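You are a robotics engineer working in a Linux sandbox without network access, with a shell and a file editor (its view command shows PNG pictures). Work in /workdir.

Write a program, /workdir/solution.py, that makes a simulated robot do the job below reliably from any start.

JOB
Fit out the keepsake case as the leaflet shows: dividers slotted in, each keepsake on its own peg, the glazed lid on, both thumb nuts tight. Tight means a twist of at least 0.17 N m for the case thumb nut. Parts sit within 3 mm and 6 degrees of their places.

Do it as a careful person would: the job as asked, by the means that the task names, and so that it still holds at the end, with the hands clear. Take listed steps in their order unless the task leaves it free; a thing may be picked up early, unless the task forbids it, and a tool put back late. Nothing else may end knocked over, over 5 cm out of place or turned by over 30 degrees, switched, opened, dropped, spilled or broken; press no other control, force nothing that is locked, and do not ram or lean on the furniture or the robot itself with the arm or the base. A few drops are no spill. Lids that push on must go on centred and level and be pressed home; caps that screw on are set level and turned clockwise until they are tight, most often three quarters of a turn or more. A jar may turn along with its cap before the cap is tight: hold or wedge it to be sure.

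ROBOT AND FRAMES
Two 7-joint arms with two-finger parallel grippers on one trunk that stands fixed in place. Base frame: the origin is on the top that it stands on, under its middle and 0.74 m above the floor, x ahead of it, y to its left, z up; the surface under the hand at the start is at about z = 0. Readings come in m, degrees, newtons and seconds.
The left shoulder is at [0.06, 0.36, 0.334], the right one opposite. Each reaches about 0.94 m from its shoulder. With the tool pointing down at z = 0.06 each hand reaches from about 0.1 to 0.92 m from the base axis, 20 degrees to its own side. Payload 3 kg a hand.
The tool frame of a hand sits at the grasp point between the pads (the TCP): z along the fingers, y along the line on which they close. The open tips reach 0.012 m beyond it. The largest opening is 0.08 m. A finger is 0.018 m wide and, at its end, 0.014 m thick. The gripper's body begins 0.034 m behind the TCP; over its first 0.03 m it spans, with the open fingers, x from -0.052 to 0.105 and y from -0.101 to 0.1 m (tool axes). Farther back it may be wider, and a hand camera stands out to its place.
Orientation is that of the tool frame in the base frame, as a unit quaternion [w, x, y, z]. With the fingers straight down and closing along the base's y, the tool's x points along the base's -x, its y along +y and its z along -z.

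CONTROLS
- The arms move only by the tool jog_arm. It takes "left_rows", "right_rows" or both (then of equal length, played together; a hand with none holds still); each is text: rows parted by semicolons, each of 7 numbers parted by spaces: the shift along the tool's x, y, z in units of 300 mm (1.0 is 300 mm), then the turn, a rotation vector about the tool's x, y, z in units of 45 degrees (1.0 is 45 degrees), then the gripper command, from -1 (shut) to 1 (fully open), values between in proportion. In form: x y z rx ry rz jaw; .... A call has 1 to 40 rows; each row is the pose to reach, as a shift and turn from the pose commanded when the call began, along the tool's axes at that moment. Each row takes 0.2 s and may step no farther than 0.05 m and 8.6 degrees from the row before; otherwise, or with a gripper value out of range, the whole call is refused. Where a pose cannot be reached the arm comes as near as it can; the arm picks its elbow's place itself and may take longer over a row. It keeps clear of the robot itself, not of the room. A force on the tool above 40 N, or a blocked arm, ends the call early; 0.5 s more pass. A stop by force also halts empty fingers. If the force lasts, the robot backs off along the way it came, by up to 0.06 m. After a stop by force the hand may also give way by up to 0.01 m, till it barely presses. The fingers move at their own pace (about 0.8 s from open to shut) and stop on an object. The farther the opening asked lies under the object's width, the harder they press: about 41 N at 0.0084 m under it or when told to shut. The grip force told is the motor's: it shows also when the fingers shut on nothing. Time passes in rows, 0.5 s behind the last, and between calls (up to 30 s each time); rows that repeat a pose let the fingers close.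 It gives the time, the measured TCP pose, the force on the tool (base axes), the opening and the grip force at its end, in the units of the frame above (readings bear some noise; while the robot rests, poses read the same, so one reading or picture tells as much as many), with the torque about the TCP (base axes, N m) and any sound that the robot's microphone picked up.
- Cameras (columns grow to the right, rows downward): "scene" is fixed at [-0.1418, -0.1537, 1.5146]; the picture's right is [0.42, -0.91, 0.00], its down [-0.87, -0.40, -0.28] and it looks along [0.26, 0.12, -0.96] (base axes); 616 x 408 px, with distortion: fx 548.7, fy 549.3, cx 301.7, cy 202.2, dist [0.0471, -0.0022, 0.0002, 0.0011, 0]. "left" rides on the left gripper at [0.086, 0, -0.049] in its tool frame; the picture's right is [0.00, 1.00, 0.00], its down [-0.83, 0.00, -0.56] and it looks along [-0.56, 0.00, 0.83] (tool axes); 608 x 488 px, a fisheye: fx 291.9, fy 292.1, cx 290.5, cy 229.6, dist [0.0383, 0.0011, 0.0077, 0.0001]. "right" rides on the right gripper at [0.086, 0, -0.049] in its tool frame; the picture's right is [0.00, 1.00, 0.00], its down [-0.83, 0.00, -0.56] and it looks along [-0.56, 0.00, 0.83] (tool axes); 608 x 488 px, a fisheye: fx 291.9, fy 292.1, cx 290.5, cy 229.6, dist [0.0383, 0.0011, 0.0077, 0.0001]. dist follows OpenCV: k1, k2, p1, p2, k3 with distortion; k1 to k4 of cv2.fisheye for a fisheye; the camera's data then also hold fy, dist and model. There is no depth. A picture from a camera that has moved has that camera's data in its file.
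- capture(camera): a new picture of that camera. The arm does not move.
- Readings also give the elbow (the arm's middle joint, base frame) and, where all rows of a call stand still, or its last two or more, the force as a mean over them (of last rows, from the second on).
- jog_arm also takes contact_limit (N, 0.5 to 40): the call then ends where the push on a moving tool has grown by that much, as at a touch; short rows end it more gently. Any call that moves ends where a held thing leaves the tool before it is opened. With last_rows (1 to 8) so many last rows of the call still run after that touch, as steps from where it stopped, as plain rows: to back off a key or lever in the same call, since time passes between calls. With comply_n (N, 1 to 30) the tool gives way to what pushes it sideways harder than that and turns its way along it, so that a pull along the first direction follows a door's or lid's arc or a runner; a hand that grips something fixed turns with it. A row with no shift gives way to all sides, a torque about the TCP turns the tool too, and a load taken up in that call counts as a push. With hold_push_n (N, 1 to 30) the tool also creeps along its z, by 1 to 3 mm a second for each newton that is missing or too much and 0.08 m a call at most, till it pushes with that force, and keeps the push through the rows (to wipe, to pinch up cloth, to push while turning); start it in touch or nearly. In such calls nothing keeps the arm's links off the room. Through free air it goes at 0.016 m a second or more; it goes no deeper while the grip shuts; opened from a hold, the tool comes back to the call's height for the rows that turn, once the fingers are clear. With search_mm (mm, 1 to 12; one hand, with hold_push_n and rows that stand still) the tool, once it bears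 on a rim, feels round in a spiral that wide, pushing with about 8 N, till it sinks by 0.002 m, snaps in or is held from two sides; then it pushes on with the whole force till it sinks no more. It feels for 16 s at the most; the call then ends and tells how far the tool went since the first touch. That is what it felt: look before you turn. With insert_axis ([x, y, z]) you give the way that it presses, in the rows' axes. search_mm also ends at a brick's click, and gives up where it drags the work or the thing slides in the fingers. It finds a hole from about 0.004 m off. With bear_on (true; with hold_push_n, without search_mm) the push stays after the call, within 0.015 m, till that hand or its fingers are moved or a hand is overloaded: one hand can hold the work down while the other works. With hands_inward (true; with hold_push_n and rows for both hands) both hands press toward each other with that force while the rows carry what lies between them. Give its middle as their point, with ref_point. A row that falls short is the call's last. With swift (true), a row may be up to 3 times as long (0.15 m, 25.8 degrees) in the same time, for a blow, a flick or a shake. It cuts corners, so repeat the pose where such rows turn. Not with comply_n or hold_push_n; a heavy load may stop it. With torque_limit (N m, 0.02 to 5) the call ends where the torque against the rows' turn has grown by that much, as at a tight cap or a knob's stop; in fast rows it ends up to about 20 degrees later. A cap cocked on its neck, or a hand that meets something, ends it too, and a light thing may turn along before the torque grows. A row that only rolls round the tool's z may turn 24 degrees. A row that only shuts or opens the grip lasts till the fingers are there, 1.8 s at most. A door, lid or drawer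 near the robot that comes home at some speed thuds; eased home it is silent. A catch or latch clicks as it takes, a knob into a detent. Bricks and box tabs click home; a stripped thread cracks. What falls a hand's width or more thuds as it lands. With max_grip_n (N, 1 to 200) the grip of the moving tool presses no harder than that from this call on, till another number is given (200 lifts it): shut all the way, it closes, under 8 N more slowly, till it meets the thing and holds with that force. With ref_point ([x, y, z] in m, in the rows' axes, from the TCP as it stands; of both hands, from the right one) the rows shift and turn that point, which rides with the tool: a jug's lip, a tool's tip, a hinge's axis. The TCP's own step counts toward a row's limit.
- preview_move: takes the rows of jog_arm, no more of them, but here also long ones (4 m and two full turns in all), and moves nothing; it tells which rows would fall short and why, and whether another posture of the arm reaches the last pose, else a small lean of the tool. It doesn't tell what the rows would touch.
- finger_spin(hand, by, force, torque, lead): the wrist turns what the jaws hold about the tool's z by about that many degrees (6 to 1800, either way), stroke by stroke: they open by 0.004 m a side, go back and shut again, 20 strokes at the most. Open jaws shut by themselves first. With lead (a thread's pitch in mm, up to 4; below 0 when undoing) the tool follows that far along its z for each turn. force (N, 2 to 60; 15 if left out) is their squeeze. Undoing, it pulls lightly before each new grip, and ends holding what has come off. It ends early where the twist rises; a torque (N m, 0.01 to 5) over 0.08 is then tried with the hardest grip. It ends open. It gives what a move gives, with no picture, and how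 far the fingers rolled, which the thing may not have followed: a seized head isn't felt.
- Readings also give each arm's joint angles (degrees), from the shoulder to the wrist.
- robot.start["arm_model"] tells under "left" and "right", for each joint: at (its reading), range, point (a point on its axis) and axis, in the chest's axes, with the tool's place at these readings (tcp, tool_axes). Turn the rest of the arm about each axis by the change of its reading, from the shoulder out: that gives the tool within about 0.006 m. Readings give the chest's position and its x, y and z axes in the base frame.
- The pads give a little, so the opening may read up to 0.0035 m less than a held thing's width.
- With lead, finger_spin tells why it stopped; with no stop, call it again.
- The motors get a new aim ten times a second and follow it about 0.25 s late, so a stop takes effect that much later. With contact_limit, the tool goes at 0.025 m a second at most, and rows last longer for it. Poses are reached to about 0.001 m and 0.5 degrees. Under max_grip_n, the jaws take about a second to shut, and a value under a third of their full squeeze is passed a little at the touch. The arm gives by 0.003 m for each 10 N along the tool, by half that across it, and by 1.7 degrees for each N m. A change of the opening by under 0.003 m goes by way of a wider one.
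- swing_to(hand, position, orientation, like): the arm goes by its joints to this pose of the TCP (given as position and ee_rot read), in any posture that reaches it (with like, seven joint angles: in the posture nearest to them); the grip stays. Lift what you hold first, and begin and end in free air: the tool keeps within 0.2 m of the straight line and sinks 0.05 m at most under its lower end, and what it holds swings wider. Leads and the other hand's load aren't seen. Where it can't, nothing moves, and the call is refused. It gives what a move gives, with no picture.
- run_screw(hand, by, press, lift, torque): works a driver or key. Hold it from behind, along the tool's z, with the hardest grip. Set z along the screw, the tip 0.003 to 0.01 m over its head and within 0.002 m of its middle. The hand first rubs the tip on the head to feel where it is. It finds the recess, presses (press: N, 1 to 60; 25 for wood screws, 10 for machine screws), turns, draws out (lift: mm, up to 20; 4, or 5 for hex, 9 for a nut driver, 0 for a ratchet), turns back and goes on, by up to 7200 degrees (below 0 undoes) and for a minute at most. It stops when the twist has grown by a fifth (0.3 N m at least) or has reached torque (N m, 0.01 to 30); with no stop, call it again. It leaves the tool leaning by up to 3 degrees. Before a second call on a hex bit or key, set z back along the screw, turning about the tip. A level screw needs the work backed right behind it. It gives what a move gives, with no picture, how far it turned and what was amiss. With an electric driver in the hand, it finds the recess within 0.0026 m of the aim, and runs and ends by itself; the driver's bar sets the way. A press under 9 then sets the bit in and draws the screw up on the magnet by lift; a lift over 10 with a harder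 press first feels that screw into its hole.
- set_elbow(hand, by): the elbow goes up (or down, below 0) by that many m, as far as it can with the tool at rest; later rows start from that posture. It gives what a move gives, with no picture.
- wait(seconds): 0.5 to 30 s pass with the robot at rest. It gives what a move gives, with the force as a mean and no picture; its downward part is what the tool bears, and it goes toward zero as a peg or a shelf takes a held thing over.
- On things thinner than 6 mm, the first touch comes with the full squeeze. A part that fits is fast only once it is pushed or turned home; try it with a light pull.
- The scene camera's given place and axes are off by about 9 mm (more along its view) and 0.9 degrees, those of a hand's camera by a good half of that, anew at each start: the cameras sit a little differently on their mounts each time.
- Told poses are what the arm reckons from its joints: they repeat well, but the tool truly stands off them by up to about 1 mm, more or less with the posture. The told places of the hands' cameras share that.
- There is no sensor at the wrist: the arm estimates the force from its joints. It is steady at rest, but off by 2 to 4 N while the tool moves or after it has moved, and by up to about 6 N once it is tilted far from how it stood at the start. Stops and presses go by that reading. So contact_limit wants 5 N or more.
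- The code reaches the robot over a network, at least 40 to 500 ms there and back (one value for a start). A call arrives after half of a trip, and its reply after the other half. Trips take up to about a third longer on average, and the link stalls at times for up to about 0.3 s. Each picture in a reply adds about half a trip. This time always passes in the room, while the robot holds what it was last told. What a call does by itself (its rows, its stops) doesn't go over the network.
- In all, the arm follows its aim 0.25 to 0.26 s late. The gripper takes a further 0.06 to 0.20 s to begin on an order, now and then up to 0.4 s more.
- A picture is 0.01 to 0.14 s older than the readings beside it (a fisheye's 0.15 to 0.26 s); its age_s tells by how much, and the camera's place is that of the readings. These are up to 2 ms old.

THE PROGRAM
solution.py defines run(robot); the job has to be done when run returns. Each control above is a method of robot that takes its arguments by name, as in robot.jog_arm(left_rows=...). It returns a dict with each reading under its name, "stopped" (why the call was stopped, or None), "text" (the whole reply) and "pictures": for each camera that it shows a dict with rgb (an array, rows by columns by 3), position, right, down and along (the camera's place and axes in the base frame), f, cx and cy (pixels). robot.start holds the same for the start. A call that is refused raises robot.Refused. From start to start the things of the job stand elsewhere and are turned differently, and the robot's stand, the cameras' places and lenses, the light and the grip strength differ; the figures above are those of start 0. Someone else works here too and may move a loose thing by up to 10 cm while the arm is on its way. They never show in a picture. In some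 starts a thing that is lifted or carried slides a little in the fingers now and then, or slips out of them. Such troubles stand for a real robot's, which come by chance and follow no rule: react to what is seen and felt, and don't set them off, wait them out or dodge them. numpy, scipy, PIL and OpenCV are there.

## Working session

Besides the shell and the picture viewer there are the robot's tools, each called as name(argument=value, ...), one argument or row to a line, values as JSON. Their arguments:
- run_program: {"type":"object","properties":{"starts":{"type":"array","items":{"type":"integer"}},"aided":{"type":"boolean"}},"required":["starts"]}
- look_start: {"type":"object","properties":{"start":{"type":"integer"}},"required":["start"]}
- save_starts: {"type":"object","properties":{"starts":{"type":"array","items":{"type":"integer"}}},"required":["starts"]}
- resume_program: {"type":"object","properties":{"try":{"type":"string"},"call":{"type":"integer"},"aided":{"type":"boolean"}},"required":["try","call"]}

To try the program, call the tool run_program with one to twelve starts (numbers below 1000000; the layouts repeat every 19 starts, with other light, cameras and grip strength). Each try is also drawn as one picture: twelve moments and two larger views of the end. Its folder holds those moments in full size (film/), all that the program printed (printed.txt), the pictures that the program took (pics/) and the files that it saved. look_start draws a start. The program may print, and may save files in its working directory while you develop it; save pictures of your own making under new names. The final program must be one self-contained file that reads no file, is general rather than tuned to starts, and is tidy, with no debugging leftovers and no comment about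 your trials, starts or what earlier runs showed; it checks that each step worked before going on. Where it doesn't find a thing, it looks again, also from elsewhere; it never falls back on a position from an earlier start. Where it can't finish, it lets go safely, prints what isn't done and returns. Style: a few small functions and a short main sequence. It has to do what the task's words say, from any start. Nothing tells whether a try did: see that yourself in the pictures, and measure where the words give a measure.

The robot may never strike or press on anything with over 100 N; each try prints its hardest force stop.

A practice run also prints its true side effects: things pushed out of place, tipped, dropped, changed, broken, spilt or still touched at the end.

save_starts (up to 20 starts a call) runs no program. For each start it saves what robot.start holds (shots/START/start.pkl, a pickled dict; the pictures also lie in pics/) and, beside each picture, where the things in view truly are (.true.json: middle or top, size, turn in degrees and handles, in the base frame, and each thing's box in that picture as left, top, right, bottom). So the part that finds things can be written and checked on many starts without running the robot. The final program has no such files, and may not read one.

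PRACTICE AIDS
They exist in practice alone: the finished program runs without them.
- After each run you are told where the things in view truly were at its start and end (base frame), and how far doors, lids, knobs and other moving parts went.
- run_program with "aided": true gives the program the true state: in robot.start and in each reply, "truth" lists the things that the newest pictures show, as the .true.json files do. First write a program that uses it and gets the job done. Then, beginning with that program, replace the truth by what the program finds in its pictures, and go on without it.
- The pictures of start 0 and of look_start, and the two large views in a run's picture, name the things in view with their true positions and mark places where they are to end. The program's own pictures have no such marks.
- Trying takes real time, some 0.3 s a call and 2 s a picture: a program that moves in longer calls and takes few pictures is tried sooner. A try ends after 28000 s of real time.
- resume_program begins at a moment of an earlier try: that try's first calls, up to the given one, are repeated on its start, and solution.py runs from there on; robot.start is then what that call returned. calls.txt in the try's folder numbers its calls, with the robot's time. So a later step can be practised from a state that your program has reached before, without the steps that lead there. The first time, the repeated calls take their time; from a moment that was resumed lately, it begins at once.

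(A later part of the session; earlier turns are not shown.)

run_program(
  starts=[58,59,60,61,62,63,64,65,70,72,74,66],
  aided=true,
)

```text
start 58: the program ran to its end; ended at 1630 s after 702 calls; force stops 1, the hardest at 40 N; side effects: none; picture: runs/029_start58/film.png
truly, at the start (base frame, m): keepsake case middle [0.407, 0.215, 0.046], turned -90.0 degrees; long divider middle [0.289, 0.215, 0.022], turned -90.0 degrees; short divider middle [0.242, 0.295, 0.022], turned -90.0 degrees; short divider middle [0.242, 0.135, 0.022], turned -90.0 degrees; short divider middle [0.197, 0.215, 0.022], turned -90.0 degrees; urchin shell middle [0.177, 0.061, 0.02], turned -147.0 degrees; pine cone middle [0.256, -0.163, 0.011], turned -4.0 degrees; thread reel middle [0.336, -0.019, 0.025], turned -112.0 degrees; table bell middle [0.601, -0.055, 0.018], turned 38.0 degrees; bottle cork middle [0.394, -0.127, 0.027], turned -153.0 degrees; chess pawn middle [0.058, 0.069, 0.019], turned 176.0 degrees; toy lighthouse middle [0.462, -0.033, 0.028], turned 38.0 degrees; painted egg middle [0.503, -0.128, 0.026], turned 119.0 degrees; glazed case lid middle [0.347, 0.475, 0.017], turned 0.0 degrees; case thumb nut middle [0.383, -0.037, 0.014], turned 80.0 degrees; case thumb nut middle [0.252, -0.08, 0.014], turned -105.0 degrees
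truly, at the end (base frame, m): keepsake case middle [0.403, 0.217, 0.046], turned -90.0 degrees; long divider middle [0.403, 0.217, 0.03], turned -90.0 degrees; short divider middle [0.403, 0.155, 0.03], turned 0.0 degrees; short divider middle [0.404, 0.279, 0.03], turned 0.0 degrees; short divider middle [0.403, 0.217, 0.03], turned 0.0 degrees; urchin shell middle [0.435, 0.31, 0.028], turned -57.0 degrees; pine cone middle [0.434, 0.248, 0.036], turned 26.0 degrees; thread reel middle [0.434, 0.186, 0.033], turned -98.0 degrees; table bell middle [0.434, 0.124, 0.035], turned 60.0 degrees; bottle cork middle [0.373, 0.31, 0.035], turned -79.0 degrees; chess pawn middle [0.373, 0.248, 0.036], turned 88.0 degrees; toy lighthouse middle [0.372, 0.186, 0.036], turned 98.0 degrees; painted egg middle [0.372, 0.125, 0.034], turned 161.0 degrees; glazed case lid middle [0.403, 0.217, 0.067], turned -90.0 degrees; case thumb nut middle [0.402, 0.084, 0.08], turned 107.0 degrees; case thumb nut middle [0.404, 0.35, 0.08], turned -49.0 degrees
The case is fitted out.

start 59: the program ran to its end; ended at 1951 s after 1067 calls; force stops 0; side effects: none; picture: runs/029_start59/film.png
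truly, at the start (base frame, m): keepsake case middle [0.407, 0.115, 0.046], turned -90.0 degrees; long divider middle [0.289, 0.115, 0.022], turned -90.0 degrees; short divider middle [0.242, 0.195, 0.022], turned -90.0 degrees; short divider middle [0.242, 0.035, 0.022], turned -90.0 degrees; short divider middle [0.197, 0.115, 0.022], turned -90.0 degrees; urchin shell middle [0.13, -0.104, 0.011], turned -102.0 degrees; pine cone middle [0.289, -0.281, 0.019], turned 52.0 degrees; thread reel middle [0.212, -0.223, 0.025], turned 83.0 degrees; table bell middle [0.429, -0.186, 0.027], turned -16.0 degrees; bottle cork middle [0.576, -0.16, 0.018], turned 119.0 degrees; chess pawn middle [0.439, -0.267, 0.01], turned 0.0 degrees; toy lighthouse middle [0.436, -0.121, 0.028], turned 0.0 degrees; painted egg middle [0.278, -0.174, 0.026], turned -23.0 degrees; glazed case lid middle [0.273, 0.393, 0.017], turned 173.0 degrees; case thumb nut middle [0.077, -0.074, 0.005], turned 134.0 degrees; case thumb nut middle [0.202, -0.068, 0.014], turned -17.0 degrees
truly, at the end (base frame, m): keepsake case middle [0.403, 0.116, 0.046], turned -91.0 degrees; long divider middle [0.403, 0.116, 0.03], turned -91.0 degrees; short divider middle [0.402, 0.054, 0.03], turned 179.0 degrees; short divider middle [0.403, 0.178, 0.03], turned 180.0 degrees; short divider middle [0.403, 0.116, 0.03], turned 0.0 degrees; pine cone middle [0.434, 0.146, 0.036], turned -38.0 degrees; thread reel middle [0.434, 0.085, 0.033], turned -158.0 degrees; table bell middle [0.433, 0.023, 0.035], turned -2.0 degrees; bottle cork middle [0.373, 0.21, 0.035], turned 119.0 degrees; chess pawn middle [0.372, 0.147, 0.036], turned -40.0 degrees; toy lighthouse middle [0.371, 0.086, 0.036], turned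 59.0 degrees; painted egg middle [0.371, 0.023, 0.034], turned 54.0 degrees; glazed case lid middle [0.403, 0.116, 0.067], turned 89.0 degrees; case thumb nut middle [0.401, -0.017, 0.08], turned 25.0 degrees; case thumb nut middle [0.402, -0.021, 0.09], turned -141.0 degrees; keepsake project board middle [0.347, 0.115, 0.01], turned -90.0 degrees
short divider: it does not go in
thumb nut: it does not come tight
thumb nut: it does not go in
thumb nut: it does not go in
thumb nut: it does not go in
DEV ABORT

start 60: the program ran to its end; ended at 1902 s after 907 calls; force stops 0; side effects: none; picture: runs/029_start60/film.png
truly, at the start (base frame, m): keepsake case middle [0.407, 0.115, 0.046], turned -90.0 degrees; long divider middle [0.289, 0.115, 0.022], turned -90.0 degrees; short divider middle [0.242, 0.195, 0.022], turned -90.0 degrees; short divider middle [0.242, 0.035, 0.022], turned -90.0 degrees; short divider middle [0.197, 0.115, 0.022], turned -90.0 degrees; urchin shell middle [0.508, -0.154, 0.02], turned -78.0 degrees; pine cone middle [0.139, -0.051, 0.019], turned -170.0 degrees; thread reel middle [0.349, -0.228, 0.025], turned 172.0 degrees; table bell middle [0.471, -0.252, 0.022], turned 12.0 degrees; bottle cork middle [0.276, -0.265, 0.018], turned -54.0 degrees; chess pawn middle [0.175, -0.278, 0.019], turned -83.0 degrees; toy lighthouse middle [0.234, -0.059, 0.028], turned -145.0 degrees; painted egg middle [0.12, 0.031, 0.017], turned 102.0 degrees; glazed case lid middle [0.304, 0.354, 0.017], turned 2.0 degrees; case thumb nut middle [0.273, -0.131, 0.014], turned -16.0 degrees; case thumb nut middle [0.157, -0.112, 0.005], turned 94.0 degrees
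truly, at the end (base frame, m): keepsake case middle [0.4, 0.113, 0.046], turned -91.0 degrees; long divider middle [0.4, 0.113, 0.03], turned -91.0 degrees; short divider middle [0.399, 0.052, 0.03], turned 179.0 degrees; short divider middle [0.402, 0.175, 0.03], turned -1.0 degrees; short divider middle [0.4, 0.113, 0.03], turned -1.0 degrees; urchin shell middle [0.433, 0.206, 0.028], turned -35.0 degrees; pine cone middle [0.432, 0.143, 0.036], turned -126.0 degrees; thread reel middle [0.431, 0.081, 0.033], turned -129.0 degrees; table bell middle [0.43, 0.02, 0.035], turned 10.0 degrees; bottle cork middle [0.371, 0.207, 0.035], turned -39.0 degrees; chess pawn middle [0.37, 0.145, 0.036], turned 5.0 degrees; toy lighthouse middle [0.369, 0.083, 0.036], turned -86.0 degrees; painted egg middle [0.368, 0.021, 0.034], turned -170.0 degrees; glazed case lid middle [0.401, 0.113, 0.067], turned 89.0 degrees; case thumb nut middle [0.395, -0.024, 0.09], turned 3.0 degrees; case thumb nut middle [0.398, -0.02, 0.08], turned -12.0 degrees
thread reel: the left hand did not get through
bottle cork: the left hand did not get through
thumb nut: it does not come tight
thumb nut: it does not go in
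thumb nut: it does not come tight
DEV ABORT

start 61: the program ran to its end; ended at 1215 s after 715 calls; force stops 2, the hardest at 40 N; side effects: none; picture: runs/029_start61/film.png
truly, at the start (base frame, m): keepsake case middle [0.4, 0.117, 0.046], turned -90.0 degrees; long divider middle [0.282, 0.117, 0.022], turned -90.0 degrees; short divider middle [0.235, 0.197, 0.022], turned -90.0 degrees; short divider middle [0.236, 0.037, 0.022], turned -90.0 degrees; short divider middle [0.19, 0.117, 0.022], turned -90.0 degrees; urchin shell middle [0.288, -0.12, 0.02], turned -24.0 degrees; pine cone middle [0.226, -0.246, 0.019], turned 101.0 degrees; thread reel middle [0.609, -0.151, 0.016], turned -86.0 degrees; table bell middle [0.267, -0.19, 0.027], turned -67.0 degrees; bottle cork middle [0.497, -0.197, 0.027], turned 5.0 degrees; chess pawn middle [0.126, -0.012, 0.01], turned 109.0 degrees; toy lighthouse middle [0.29, -0.268, 0.011], turned 178.0 degrees; painted egg middle [0.378, -0.262, 0.017], turned -126.0 degrees; glazed case lid middle [0.288, 0.401, 0.017], turned -167.0 degrees; case thumb nut middle [0.089, 0.159, 0.005], turned -178.0 degrees; case thumb nut middle [0.091, -0.114, 0.005], turned 21.0 degrees
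truly, at the end (base frame, m): keepsake case middle [0.398, 0.118, 0.046], turned -89.0 degrees; long divider middle [0.399, 0.118, 0.03], turned -89.0 degrees; short divider middle [0.399, 0.055, 0.03], turned -179.0 degrees; short divider middle [0.398, 0.118, 0.03], turned 1.0 degrees; short divider middle [0.398, 0.18, 0.03], turned 1.0 degrees; urchin shell middle [0.428, 0.211, 0.028], turned 6.0 degrees; pine cone middle [0.429, 0.149, 0.036], turned -108.0 degrees; thread reel middle [0.429, 0.087, 0.033], turned 94.0 degrees; table bell middle [0.431, 0.024, 0.035], turned -66.0 degrees; bottle cork middle [0.366, 0.21, 0.035], turned 50.0 degrees; chess pawn middle [0.367, 0.148, 0.036], turned -136.0 degrees; toy lighthouse middle [0.29, -0.268, 0.011], turned 178.0 degrees; painted egg middle [0.378, -0.262, 0.017], turned -126.0 degrees; glazed case lid middle [0.288, 0.401, 0.017], turned -167.0 degrees; case thumb nut middle [0.089, 0.159, 0.005], turned -178.0 degrees; case thumb nut middle [0.091, -0.114, 0.005], turned 21.0 degrees
short divider: it slipped out of the fingers
chess pawn: the left hand did not get through
Stopped: the toy lighthouse could not be put in its place. Not done: toy lighthouse, painted egg, lid, thumb nut, thumb nut

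start 62: the program ran to its end; ended at 1522 s after 655 calls; force stops 1, the hardest at 40 N; side effects: none; picture: runs/029_start62/film.png
truly, at the start (base frame, m): keepsake case middle [0.407, 0.115, 0.046], turned -90.0 degrees; long divider middle [0.289, 0.115, 0.022], turned -90.0 degrees; short divider middle [0.242, 0.195, 0.022], turned -90.0 degrees; short divider middle [0.242, 0.035, 0.022], turned -90.0 degrees; short divider middle [0.197, 0.115, 0.022], turned -90.0 degrees; urchin shell middle [0.092, -0.218, 0.011], turned 141.0 degrees; pine cone middle [0.317, -0.075, 0.028], turned -17.0 degrees; thread reel middle [0.214, -0.228, 0.025], turned 88.0 degrees; table bell middle [0.613, -0.175, 0.018], turned -93.0 degrees; bottle cork middle [0.518, -0.132, 0.027], turned -21.0 degrees; chess pawn middle [0.127, -0.063, 0.019], turned -146.0 degrees; toy lighthouse middle [0.449, -0.231, 0.028], turned 19.0 degrees; painted egg middle [0.31, -0.271, 0.017], turned 113.0 degrees; glazed case lid middle [0.299, 0.461, 0.017], turned -27.0 degrees; case thumb nut middle [0.161, 0.095, 0.01], turned -24.0 degrees; case thumb nut middle [0.113, 0.144, 0.005], turned -37.0 degrees
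truly, at the end (base frame, m): keepsake case middle [0.405, 0.113, 0.046], turned -90.0 degrees; long divider middle [0.405, 0.113, 0.03], turned -90.0 degrees; short divider middle [0.405, 0.051, 0.03], turned -180.0 degrees; short divider middle [0.405, 0.175, 0.03], turned 0.0 degrees; short divider middle [0.405, 0.113, 0.03], turned 0.0 degrees; urchin shell middle [0.435, 0.206, 0.028], turned -53.0 degrees; pine cone middle [0.435, 0.144, 0.036], turned 74.0 degrees; thread reel middle [0.436, 0.082, 0.033], turned 74.0 degrees; table bell middle [0.436, 0.02, 0.035], turned 23.0 degrees; bottle cork middle [0.374, 0.206, 0.035], turned 39.0 degrees; chess pawn middle [0.374, 0.144, 0.036], turned -56.0 degrees; toy lighthouse middle [0.374, 0.082, 0.036], turned 79.0 degrees; painted egg middle [0.374, 0.02, 0.034], turned 171.0 degrees; glazed case lid middle [0.406, 0.113, 0.067], turned -90.0 degrees; case thumb nut middle [0.405, 0.246, 0.08], turned -51.0 degrees; case thumb nut middle [0.405, -0.02, 0.08], turned -94.0 degrees
thumb nut: it does not show in the fingers as it should
The case is fitted out.

start 63: the program ran to its end; ended at 1429 s after 664 calls; force stops 0; side effects: none; picture: runs/029_start63/film.png
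truly, at the start (base frame, m): keepsake case middle [0.421, 0.202, 0.046], turned -95.0 degrees; long divider middle [0.289, 0.215, 0.022], turned -90.0 degrees; short divider middle [0.242, 0.295, 0.022], turned -90.0 degrees; short divider middle [0.242, 0.135, 0.022], turned -90.0 degrees; short divider middle [0.197, 0.215, 0.022], turned -90.0 degrees; urchin shell middle [0.114, 0.152, 0.011], turned -3.0 degrees; pine cone middle [0.418, -0.222, 0.019], turned -101.0 degrees; thread reel middle [0.296, 0.041, 0.025], turned 73.0 degrees; table bell middle [0.398, -0.022, 0.027], turned 36.0 degrees; bottle cork middle [0.496, -0.089, 0.027], turned 40.0 degrees; chess pawn middle [0.58, -0.029, 0.019], turned 81.0 degrees; toy lighthouse middle [0.489, -0.042, 0.028], turned -84.0 degrees; painted egg middle [0.074, -0.038, 0.017], turned -113.0 degrees; glazed case lid middle [0.3, 0.557, 0.017], turned 5.0 degrees; case thumb nut middle [0.111, 0.243, 0.005], turned 171.0 degrees; case thumb nut middle [0.288, -0.141, 0.011], turned 120.0 degrees
truly, at the end (base frame, m): keepsake case middle [0.417, 0.197, 0.046], turned -94.0 degrees; long divider middle [0.417, 0.197, 0.03], turned -94.0 degrees; short divider middle [0.413, 0.136, 0.03], turned -4.0 degrees; short divider middle [0.421, 0.259, 0.03], turned -4.0 degrees; short divider middle [0.417, 0.197, 0.03], turned -4.0 degrees; urchin shell middle [0.454, 0.288, 0.028], turned -8.0 degrees; pine cone middle [0.449, 0.226, 0.036], turned 1.0 degrees; thread reel middle [0.445, 0.164, 0.033], turned 175.0 degrees; table bell middle [0.441, 0.103, 0.035], turned 47.0 degrees; bottle cork middle [0.392, 0.292, 0.035], turned 97.0 degrees; chess pawn middle [0.388, 0.23, 0.036], turned 152.0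 degrees; toy lighthouse middle [0.384, 0.168, 0.036], turned -27.0 degrees; painted egg middle [0.38, 0.107, 0.034], turned -162.0 degrees; glazed case lid middle [0.416, 0.197, 0.067], turned -94.0 degrees; case thumb nut middle [0.408, 0.065, 0.08], turned 149.0 degrees; case thumb nut middle [0.426, 0.33, 0.08], turned 79.0 degrees
The case is fitted out.

start 64: the program ran to its end; ended at 116 s after 66 calls; force stops 0; side effects: none; picture: runs/029_start64/film.png
truly, at the start (base frame, m): keepsake case middle [0.407, 0.215, 0.046], turned -90.0 degrees; long divider middle [0.289, 0.215, 0.022], turned -90.0 degrees; short divider middle [0.242, 0.295, 0.022], turned -90.0 degrees; short divider middle [0.242, 0.135, 0.022], turned -90.0 degrees; short divider middle [0.197, 0.215, 0.022], turned -90.0 degrees; urchin shell middle [0.589, -0.084, 0.011], turned -168.0 degrees; pine cone middle [0.265, -0.128, 0.028], turned 176.0 degrees; thread reel middle [0.127, -0.027, 0.013], turned -101.0 degrees; table bell middle [0.247, -0.172, 0.018], turned -100.0 degrees; bottle cork middle [0.185, -0.133, 0.027], turned -91.0 degrees; chess pawn middle [0.22, 0.035, 0.028], turned 51.0 degrees; toy lighthouse middle [0.515, -0.119, 0.028], turned 159.0 degrees; painted egg middle [0.152, 0.25, 0.017], turned -76.0 degrees; glazed case lid middle [0.386, 0.544, 0.017], turned -64.0 degrees; case thumb nut middle [0.118, -0.113, 0.005], turned -61.0 degrees; case thumb nut middle [0.09, 0.213, 0.005], turned -16.0 degrees
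truly, at the end (base frame, m): keepsake case middle [0.407, 0.215, 0.046], turned -90.0 degrees; long divider middle [0.289, 0.215, 0.022], turned -90.0 degrees; short divider middle [0.242, 0.295, 0.022], turned -90.0 degrees; short divider middle [0.242, 0.135, 0.022], turned -90.0 degrees; short divider middle [0.197, 0.215, 0.022], turned -90.0 degrees; urchin shell middle [0.589, -0.084, 0.011], turned -168.0 degrees; pine cone middle [0.265, -0.128, 0.028], turned 176.0 degrees; thread reel middle [0.127, -0.027, 0.013], turned -101.0 degrees; table bell middle [0.247, -0.172, 0.018], turned -100.0 degrees; bottle cork middle [0.185, -0.133, 0.027], turned -91.0 degrees; chess pawn middle [0.22, 0.035, 0.028], turned 51.0 degrees; toy lighthouse middle [0.515, -0.119, 0.028], turned 159.0 degrees; painted egg middle [0.152, 0.25, 0.017], turned -76.0 degrees; glazed case lid middle [0.386, 0.544, 0.017], turned -64.0 degrees; case thumb nut middle [0.118, -0.113, 0.005], turned -61.0 degrees; case thumb nut middle [0.09, 0.213, 0.005], turned -16.0 degrees
Stopped: the pictures of the case do not agree. Not done: long divider, short divider, short divider, short divider, urchin shell, pine cone, thread reel, table bell, bottle cork, chess pawn, toy lighthouse, painted egg, lid, thumb nut, thumb nut

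start 65: the program ran to its end; ended at 1881 s after 1143 calls; force stops 0; side effects: none; picture: runs/029_start65/film.png
truly, at the start (base frame, m): keepsake case middle [0.407, 0.065, 0.046], turned -90.0 degrees; long divider middle [0.289, 0.065, 0.022], turned -90.0 degrees; short divider middle [0.242, 0.145, 0.022], turned -90.0 degrees; short divider middle [0.242, -0.015, 0.022], turned -90.0 degrees; short divider middle [0.197, 0.065, 0.022], turned -90.0 degrees; urchin shell middle [0.2, -0.111, 0.02], turned 27.0 degrees; pine cone middle [0.117, -0.07, 0.019], turned -99.0 degrees; thread reel middle [0.272, -0.33, 0.013], turned 170.0 degrees; table bell middle [0.285, -0.132, 0.027], turned -70.0 degrees; bottle cork middle [0.435, -0.331, 0.018], turned -148.0 degrees; chess pawn middle [0.374, -0.196, 0.028], turned -130.0 degrees; toy lighthouse middle [0.553, -0.254, 0.011], turned 87.0 degrees; painted egg middle [0.42, -0.14, 0.026], turned 24.0 degrees; glazed case lid middle [0.317, 0.34, 0.017], turned -15.0 degrees; case thumb nut middle [0.156, -0.206, 0.005], turned -138.0 degrees; case thumb nut middle [0.438, -0.207, 0.014], turned 57.0 degrees
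truly, at the end (base frame, m): keepsake case middle [0.405, 0.063, 0.046], turned -90.0 degrees; long divider middle [0.405, 0.063, 0.03], turned -90.0 degrees; short divider middle [0.276, -0.186, 0.022], turned -120.0 degrees; short divider middle [0.405, 0.125, 0.03], turned 0.0 degrees; short divider middle [0.405, 0.001, 0.03], turned -180.0 degrees; urchin shell middle [0.436, 0.156, 0.028], turned 132.0 degrees; pine cone middle [0.435, 0.094, 0.036], turned -174.0 degrees; thread reel middle [0.436, 0.033, 0.033], turned 130.0 degrees; table bell middle [0.436, -0.03, 0.035], turned -129.0 degrees; bottle cork middle [0.373, 0.156, 0.035], turned -93.0 degrees; chess pawn middle [0.374, 0.094, 0.036], turned -85.0 degrees; toy lighthouse middle [0.553, -0.254, 0.011], turned 87.0 degrees; painted egg middle [0.419, -0.14, 0.026], turned 24.0 degrees; glazed case lid middle [0.316, 0.34, 0.017], turned -16.0 degrees; case thumb nut middle [0.156, -0.206, 0.005], turned -138.0 degrees; case thumb nut middle [0.437, -0.207, 0.014], turned 57.0 degrees
short divider: it does not go in
short divider: it does not go in
short divider: it does not go in
short divider: it does not go in
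short divider: it does not go in
pine cone: it is not where it was
pine cone: it slipped out of the fingers
bottle cork: it does not show in the fingers as it should
Stopped: the toy lighthouse could not be put in its place. Not done: short divider, toy lighthouse, painted egg, lid, thumb nut, thumb nut
The hand is not parked: the right hand did not get through

start 70: the program ran to its end; ended at 760 s after 930 calls; force stops 0; side effects: kc cone is still touched; picture: runs/029_start70/film.png
truly, at the start (base frame, m): keepsake case middle [0.407, 0.165, 0.046], turned -90.0 degrees; long divider middle [0.289, 0.165, 0.022], turned -90.0 degrees; short divider middle [0.242, 0.245, 0.022], turned -90.0 degrees; short divider middle [0.242, 0.085, 0.022], turned -90.0 degrees; short divider middle [0.197, 0.165, 0.022], turned -90.0 degrees; urchin shell middle [0.18, -0.008, 0.02], turned 90.0 degrees; pine cone middle [0.059, 0.061, 0.019], turned -43.0 degrees; thread reel middle [0.348, -0.054, 0.025], turned 9.0 degrees; table bell middle [0.515, -0.114, 0.027], turned 95.0 degrees; bottle cork middle [0.466, -0.008, 0.027], turned 96.0 degrees; chess pawn middle [0.2, -0.154, 0.028], turned 45.0 degrees; toy lighthouse middle [0.249, -0.218, 0.019], turned 138.0 degrees; painted egg middle [0.123, 0.111, 0.017], turned 7.0 degrees; glazed case lid middle [0.294, 0.449, 0.017], turned 173.0 degrees; case thumb nut middle [0.103, 0.249, 0.005], turned -17.0 degrees; case thumb nut middle [0.165, -0.217, 0.005], turned 144.0 degrees
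truly, at the end (base frame, m): keepsake case middle [0.405, 0.164, 0.046], turned -90.0 degrees; long divider middle [0.405, 0.164, 0.03], turned -90.0 degrees; short divider middle [0.405, 0.164, 0.03], turned 0.0 degrees; short divider middle [0.405, 0.226, 0.03], turned 0.0 degrees; short divider middle [0.405, 0.102, 0.03], turned -180.0 degrees; urchin shell middle [0.436, 0.257, 0.028], turned 120.0 degrees; pine cone middle [0.059, 0.061, 0.079], turned -43.0 degrees; thread reel middle [0.348, -0.054, 0.025], turned 9.0 degrees; table bell middle [0.515, -0.114, 0.027], turned 95.0 degrees; bottle cork middle [0.466, -0.008, 0.027], turned 96.0 degrees; chess pawn middle [0.2, -0.154, 0.028], turned 45.0 degrees; toy lighthouse middle [0.249, -0.218, 0.019], turned 138.0 degrees; painted egg middle [0.123, 0.111, 0.017], turned 7.0 degrees; glazed case lid middle [0.294, 0.449, 0.017], turned 173.0 degrees; case thumb nut middle [0.103, 0.249, 0.005], turned -17.0 degrees; case thumb nut middle [0.165, -0.217, 0.005], turned 144.0 degrees
right hand did not get through
bottle cork: the right hand did not get through
The hand does not come free: the right hand did not get through
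bottle cork: the right hand did not get through
The hand does not come free: the right hand did not get through
bottle cork: the right hand did not get through
The hand does not come free: the right hand did not get through
chess pawn: the right hand did not get through
The hand does not come free: the right hand did not get through
chess pawn: the right hand did not get through
The hand does not come free: the right hand did not get through
chess pawn: the right hand did not get through
The hand does not come free: the right hand did not get through
toy lighthouse: the right hand did not get through
The hand does not come free: the right hand did not get through
toy lighthouse: the right hand did not get through
The hand does not come free: the right hand did not get through
toy lighthouse: the right hand did not get through
The hand does not come free: the right hand did not get through
painted egg: the right hand did not get through
The hand does not come free: the right hand did not get through
painted egg: the right hand did not get through
The hand does not come free: the right hand did not get through
painted egg: the right hand did not get through
The hand does not come free: the right hand did not get through
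lid: the right hand did not get through
The hand does not come free: the right hand did not get through
lid: the right hand did not get through
The hand does not come free: the right hand did not get through
lid: the right hand did not get through
The hand does not come free: the right hand did not get through
thumb nut: the right hand did not get through
The hand does not come free: the right hand did not get through
thumb nut: the right hand did not get through
The hand does not come free: the right hand did not get through
thumb nut: the right hand did not get through
The hand does not come free: the right hand did not get through
thumb nut: the right hand did not get through
The hand does not come free: the right hand did not get through
thumb nut: the right hand did not get through
The hand does not come free: the right hand did not get through
thumb nut: the right hand did not get through
The hand does not come free: the right hand did not get through
The case is fitted out.
The hand does not come free: the right hand did not get through
The hand is not parked: the right hand did not get through

start 72: the program ran to its end; ended at 1857 s after 816 calls; force stops 0; side effects: none; picture: runs/029_start72/film.png
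truly, at the start (base frame, m): keepsake case middle [0.357, 0.065, 0.046], turned -90.0 degrees; long divider middle [0.239, 0.065, 0.022], turned -90.0 degrees; short divider middle [0.192, 0.145, 0.022], turned -90.0 degrees; short divider middle [0.192, -0.015, 0.022], turned -90.0 degrees; short divider middle [0.147, 0.065, 0.022], turned -90.0 degrees; urchin shell middle [0.267, -0.154, 0.02], turned -15.0 degrees; pine cone middle [0.204, -0.317, 0.011], turned -15.0 degrees; thread reel middle [0.132, -0.249, 0.025], turned -1.0 degrees; table bell middle [0.423, -0.353, 0.018], turned -163.0 degrees; bottle cork middle [0.359, -0.271, 0.027], turned -170.0 degrees; chess pawn middle [0.052, -0.08, 0.019], turned 139.0 degrees; toy lighthouse middle [0.338, -0.209, 0.028], turned 21.0 degrees; painted egg middle [0.522, -0.259, 0.017], turned -50.0 degrees; glazed case lid middle [0.264, 0.41, 0.017], turned -58.0 degrees; case thumb nut middle [0.316, -0.325, 0.005], turned 125.0 degrees; case thumb nut middle [0.077, 0.196, 0.005], turned 146.0 degrees
truly, at the end (base frame, m): keepsake case middle [0.348, 0.074, 0.046], turned -89.0 degrees; long divider middle [0.348, 0.074, 0.03], turned -89.0 degrees; short divider middle [0.348, 0.074, 0.03], turned 1.0 degrees; short divider middle [0.348, 0.013, 0.03], turned -179.0 degrees; short divider middle [0.347, 0.136, 0.03], turned -179.0 degrees; urchin shell middle [0.378, 0.168, 0.028], turned 32.0 degrees; pine cone middle [0.378, 0.106, 0.036], turned -146.0 degrees; thread reel middle [0.379, 0.044, 0.033], turned -90.0 degrees; table bell middle [0.38, -0.018, 0.035], turned -147.0 degrees; bottle cork middle [0.316, 0.167, 0.035], turned 161.0 degrees; chess pawn middle [0.317, 0.105, 0.036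], turned -71.0 degrees; toy lighthouse middle [0.317, 0.043, 0.036], turned 7.0 degrees; painted egg middle [0.318, -0.019, 0.034], turned 34.0 degrees; glazed case lid middle [0.348, 0.075, 0.067], turned -90.0 degrees; case thumb nut middle [0.346, 0.207, 0.08], turned -174.0 degrees; case thumb nut middle [0.35, -0.059, 0.08], turned 114.0 degrees
pine cone: it slipped out of the fingers
chess pawn: no hand finds room to get there
The case is fitted out.

start 74: the program ran to its end; ended at 1551 s after 703 calls; force stops 3, the hardest at 48 N; side effects: none; picture: runs/029_start74/film.png
truly, at the start (base frame, m): keepsake case middle [0.407, 0.215, 0.046], turned -90.0 degrees; long divider middle [0.289, 0.215, 0.022], turned -90.0 degrees; short divider middle [0.242, 0.295, 0.022], turned -90.0 degrees; short divider middle [0.242, 0.135, 0.022], turned -90.0 degrees; short divider middle [0.197, 0.215, 0.022], turned -90.0 degrees; urchin shell middle [0.211, 0.033, 0.02], turned -127.0 degrees; pine cone middle [0.078, -0.054, 0.019], turned 75.0 degrees; thread reel middle [0.114, 0.103, 0.016], turned -144.0 degrees; table bell middle [0.42, -0.131, 0.027], turned 170.0 degrees; bottle cork middle [0.577, -0.054, 0.018], turned -99.0 degrees; chess pawn middle [0.226, -0.161, 0.019], turned -105.0 degrees; toy lighthouse middle [0.55, -0.088, 0.011], turned -86.0 degrees; painted egg middle [0.101, 0.205, 0.017], turned 174.0 degrees; glazed case lid middle [0.346, 0.559, 0.017], turned -48.0 degrees; case thumb nut middle [0.058, 0.07, 0.005], turned 39.0 degrees; case thumb nut middle [0.21, -0.113, 0.014], turned 2.0 degrees
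truly, at the end (base frame, m): keepsake case middle [0.401, 0.233, 0.046], turned -89.0 degrees; long divider middle [0.401, 0.232, 0.03], turned -89.0 degrees; short divider middle [0.4, 0.295, 0.03], turned -179.0 degrees; short divider middle [0.402, 0.171, 0.03], turned -179.0 degrees; short divider middle [0.401, 0.232, 0.03], turned 1.0 degrees; urchin shell middle [0.43, 0.326, 0.028], turned -67.0 degrees; pine cone middle [0.431, 0.264, 0.036], turned 76.0 degrees; thread reel middle [0.432, 0.203, 0.033], turned -143.0 degrees; table bell middle [0.433, 0.14, 0.035], turned -172.0 degrees; bottle cork middle [0.368, 0.325, 0.035], turned 67.0 degrees; chess pawn middle [0.369, 0.263, 0.036], turned -60.0 degrees; toy lighthouse middle [0.37, 0.201, 0.036], turned 65.0 degrees; painted egg middle [0.372, 0.139, 0.034], turned -152.0 degrees; glazed case lid middle [0.401, 0.232, 0.067], turned -89.0 degrees; case thumb nut middle [0.403, 0.1, 0.08], turned -70.0 degrees; case thumb nut middle [0.398, 0.366, 0.08], turned 62.0 degrees
bottle cork: it is not where it was
bottle cork: the right hand did not get through
No look from there: the right hand did not get through
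No look from there: the right hand did not get through
thumb nut: the right hand did not get through
The case is fitted out.

start 66: the program ran to its end; ended at 1901 s after 1004 calls; force stops 0; side effects: none; picture: runs/029_start66/film.png
truly, at the start (base frame, m): keepsake case middle [0.407, 0.215, 0.046], turned -90.0 degrees; long divider middle [0.289, 0.215, 0.022], turned -90.0 degrees; short divider middle [0.242, 0.295, 0.022], turned -90.0 degrees; short divider middle [0.242, 0.135, 0.022], turned -90.0 degrees; short divider middle [0.197, 0.215, 0.022], turned -90.0 degrees; urchin shell middle [0.269, -0.13, 0.02], turned 120.0 degrees; pine cone middle [0.2, 0.028, 0.028], turned 160.0 degrees; thread reel middle [0.11, 0.069, 0.016], turned 63.0 degrees; table bell middle [0.597, -0.126, 0.018], turned -60.0 degrees; bottle cork middle [0.148, -0.033, 0.013], turned -103.0 degrees; chess pawn middle [0.3, 0.037, 0.028], turned -153.0 degrees; toy lighthouse middle [0.341, -0.073, 0.028], turned 108.0 degrees; painted egg middle [0.131, 0.175, 0.017], turned 74.0 degrees; glazed case lid middle [0.367, 0.503, 0.017], turned -176.0 degrees; case thumb nut middle [0.338, -0.125, 0.014], turned -109.0 degrees; case thumb nut middle [0.411, -0.118, 0.014], turned -114.0 degrees
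truly, at the end (base frame, m): keepsake case middle [0.401, 0.213, 0.046], turned -91.0 degrees; long divider middle [0.402, 0.213, 0.03], turned -91.0 degrees; short divider middle [0.402, 0.213, 0.03], turned -1.0 degrees; short divider middle [0.402, 0.275, 0.03], turned -1.0 degrees; short divider middle [0.401, 0.151, 0.03], turned -1.0 degrees; urchin shell middle [0.434, 0.306, 0.028], turned -149.0 degrees; pine cone middle [0.433, 0.244, 0.036], turned -66.0 degrees; thread reel middle [0.432, 0.181, 0.033], turned 62.0 degrees; table bell middle [0.431, 0.12, 0.035], turned 0.0 degrees; bottle cork middle [0.372, 0.306, 0.035], turned 145.0 degrees; chess pawn middle [0.371, 0.245, 0.036], turned -124.0 degrees; toy lighthouse middle [0.37, 0.183, 0.036], turned 151.0 degrees; painted egg middle [0.37, 0.121, 0.034], turned 43.0 degrees; glazed case lid middle [0.402, 0.214, 0.067], turned 89.0 degrees; case thumb nut middle [0.4, 0.08, 0.08], turned -85.0 degrees; case thumb nut middle [0.22, 0.0, 0.014], turned -84.0 degrees
chess pawn: it is not where it was
thumb nut: it does not come tight
thumb nut: it does not go in
thumb nut: it does not go in
thumb nut: it does not go in
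DEV ABORT
```

```bash
cd /workdir/dev; ls; wc -l p*.py hook.py s1.py
```

```text
bak
base.py
c1.py
c2.py
c3.py
c4.py
c5.py
cal0.npy
devlib.py
e1.py
e2.py
e3.py
e4.py
ed.py
f1.py
f2.py
g1.py
h1.py
h2.py
hook.py
hook_old.py
k1.py
k10.py
k11.py
k2.py
k3.py
k4.py
k5.py
k6.py
k7.py
k8.py
k9.py
lg.sh
m1.py
m2.py
m3.py
m4.py
m5.py
m6.py
mk.sh
mksub.py
p1_geom.py
p2_view.py
p3_find.py
p4_arm.py
p5_bench.py
p6_survey.py
p7_steps.py
pr.sh
prof.py
s1.py
show.py
sig.py
t1.py
t2.py
t3.py
t4.py
t5.py
t6.py
t7.py
t8.py
vis.py
x1.py
x2.py
x3.py
x4.py
x5.py
x5lib.py
x6.py
x7.py
x8.py
xbase.py
y1.py
y2.py
y3.py
  211 p1_geom.py
  151 p2_view.py
  242 p3_find.py
  119 p4_arm.py
  154 p5_bench.py
  143 p6_survey.py
  360 p7_steps.py
   50 prof.py
  113 hook.py
   11 s1.py
 1554 total
```

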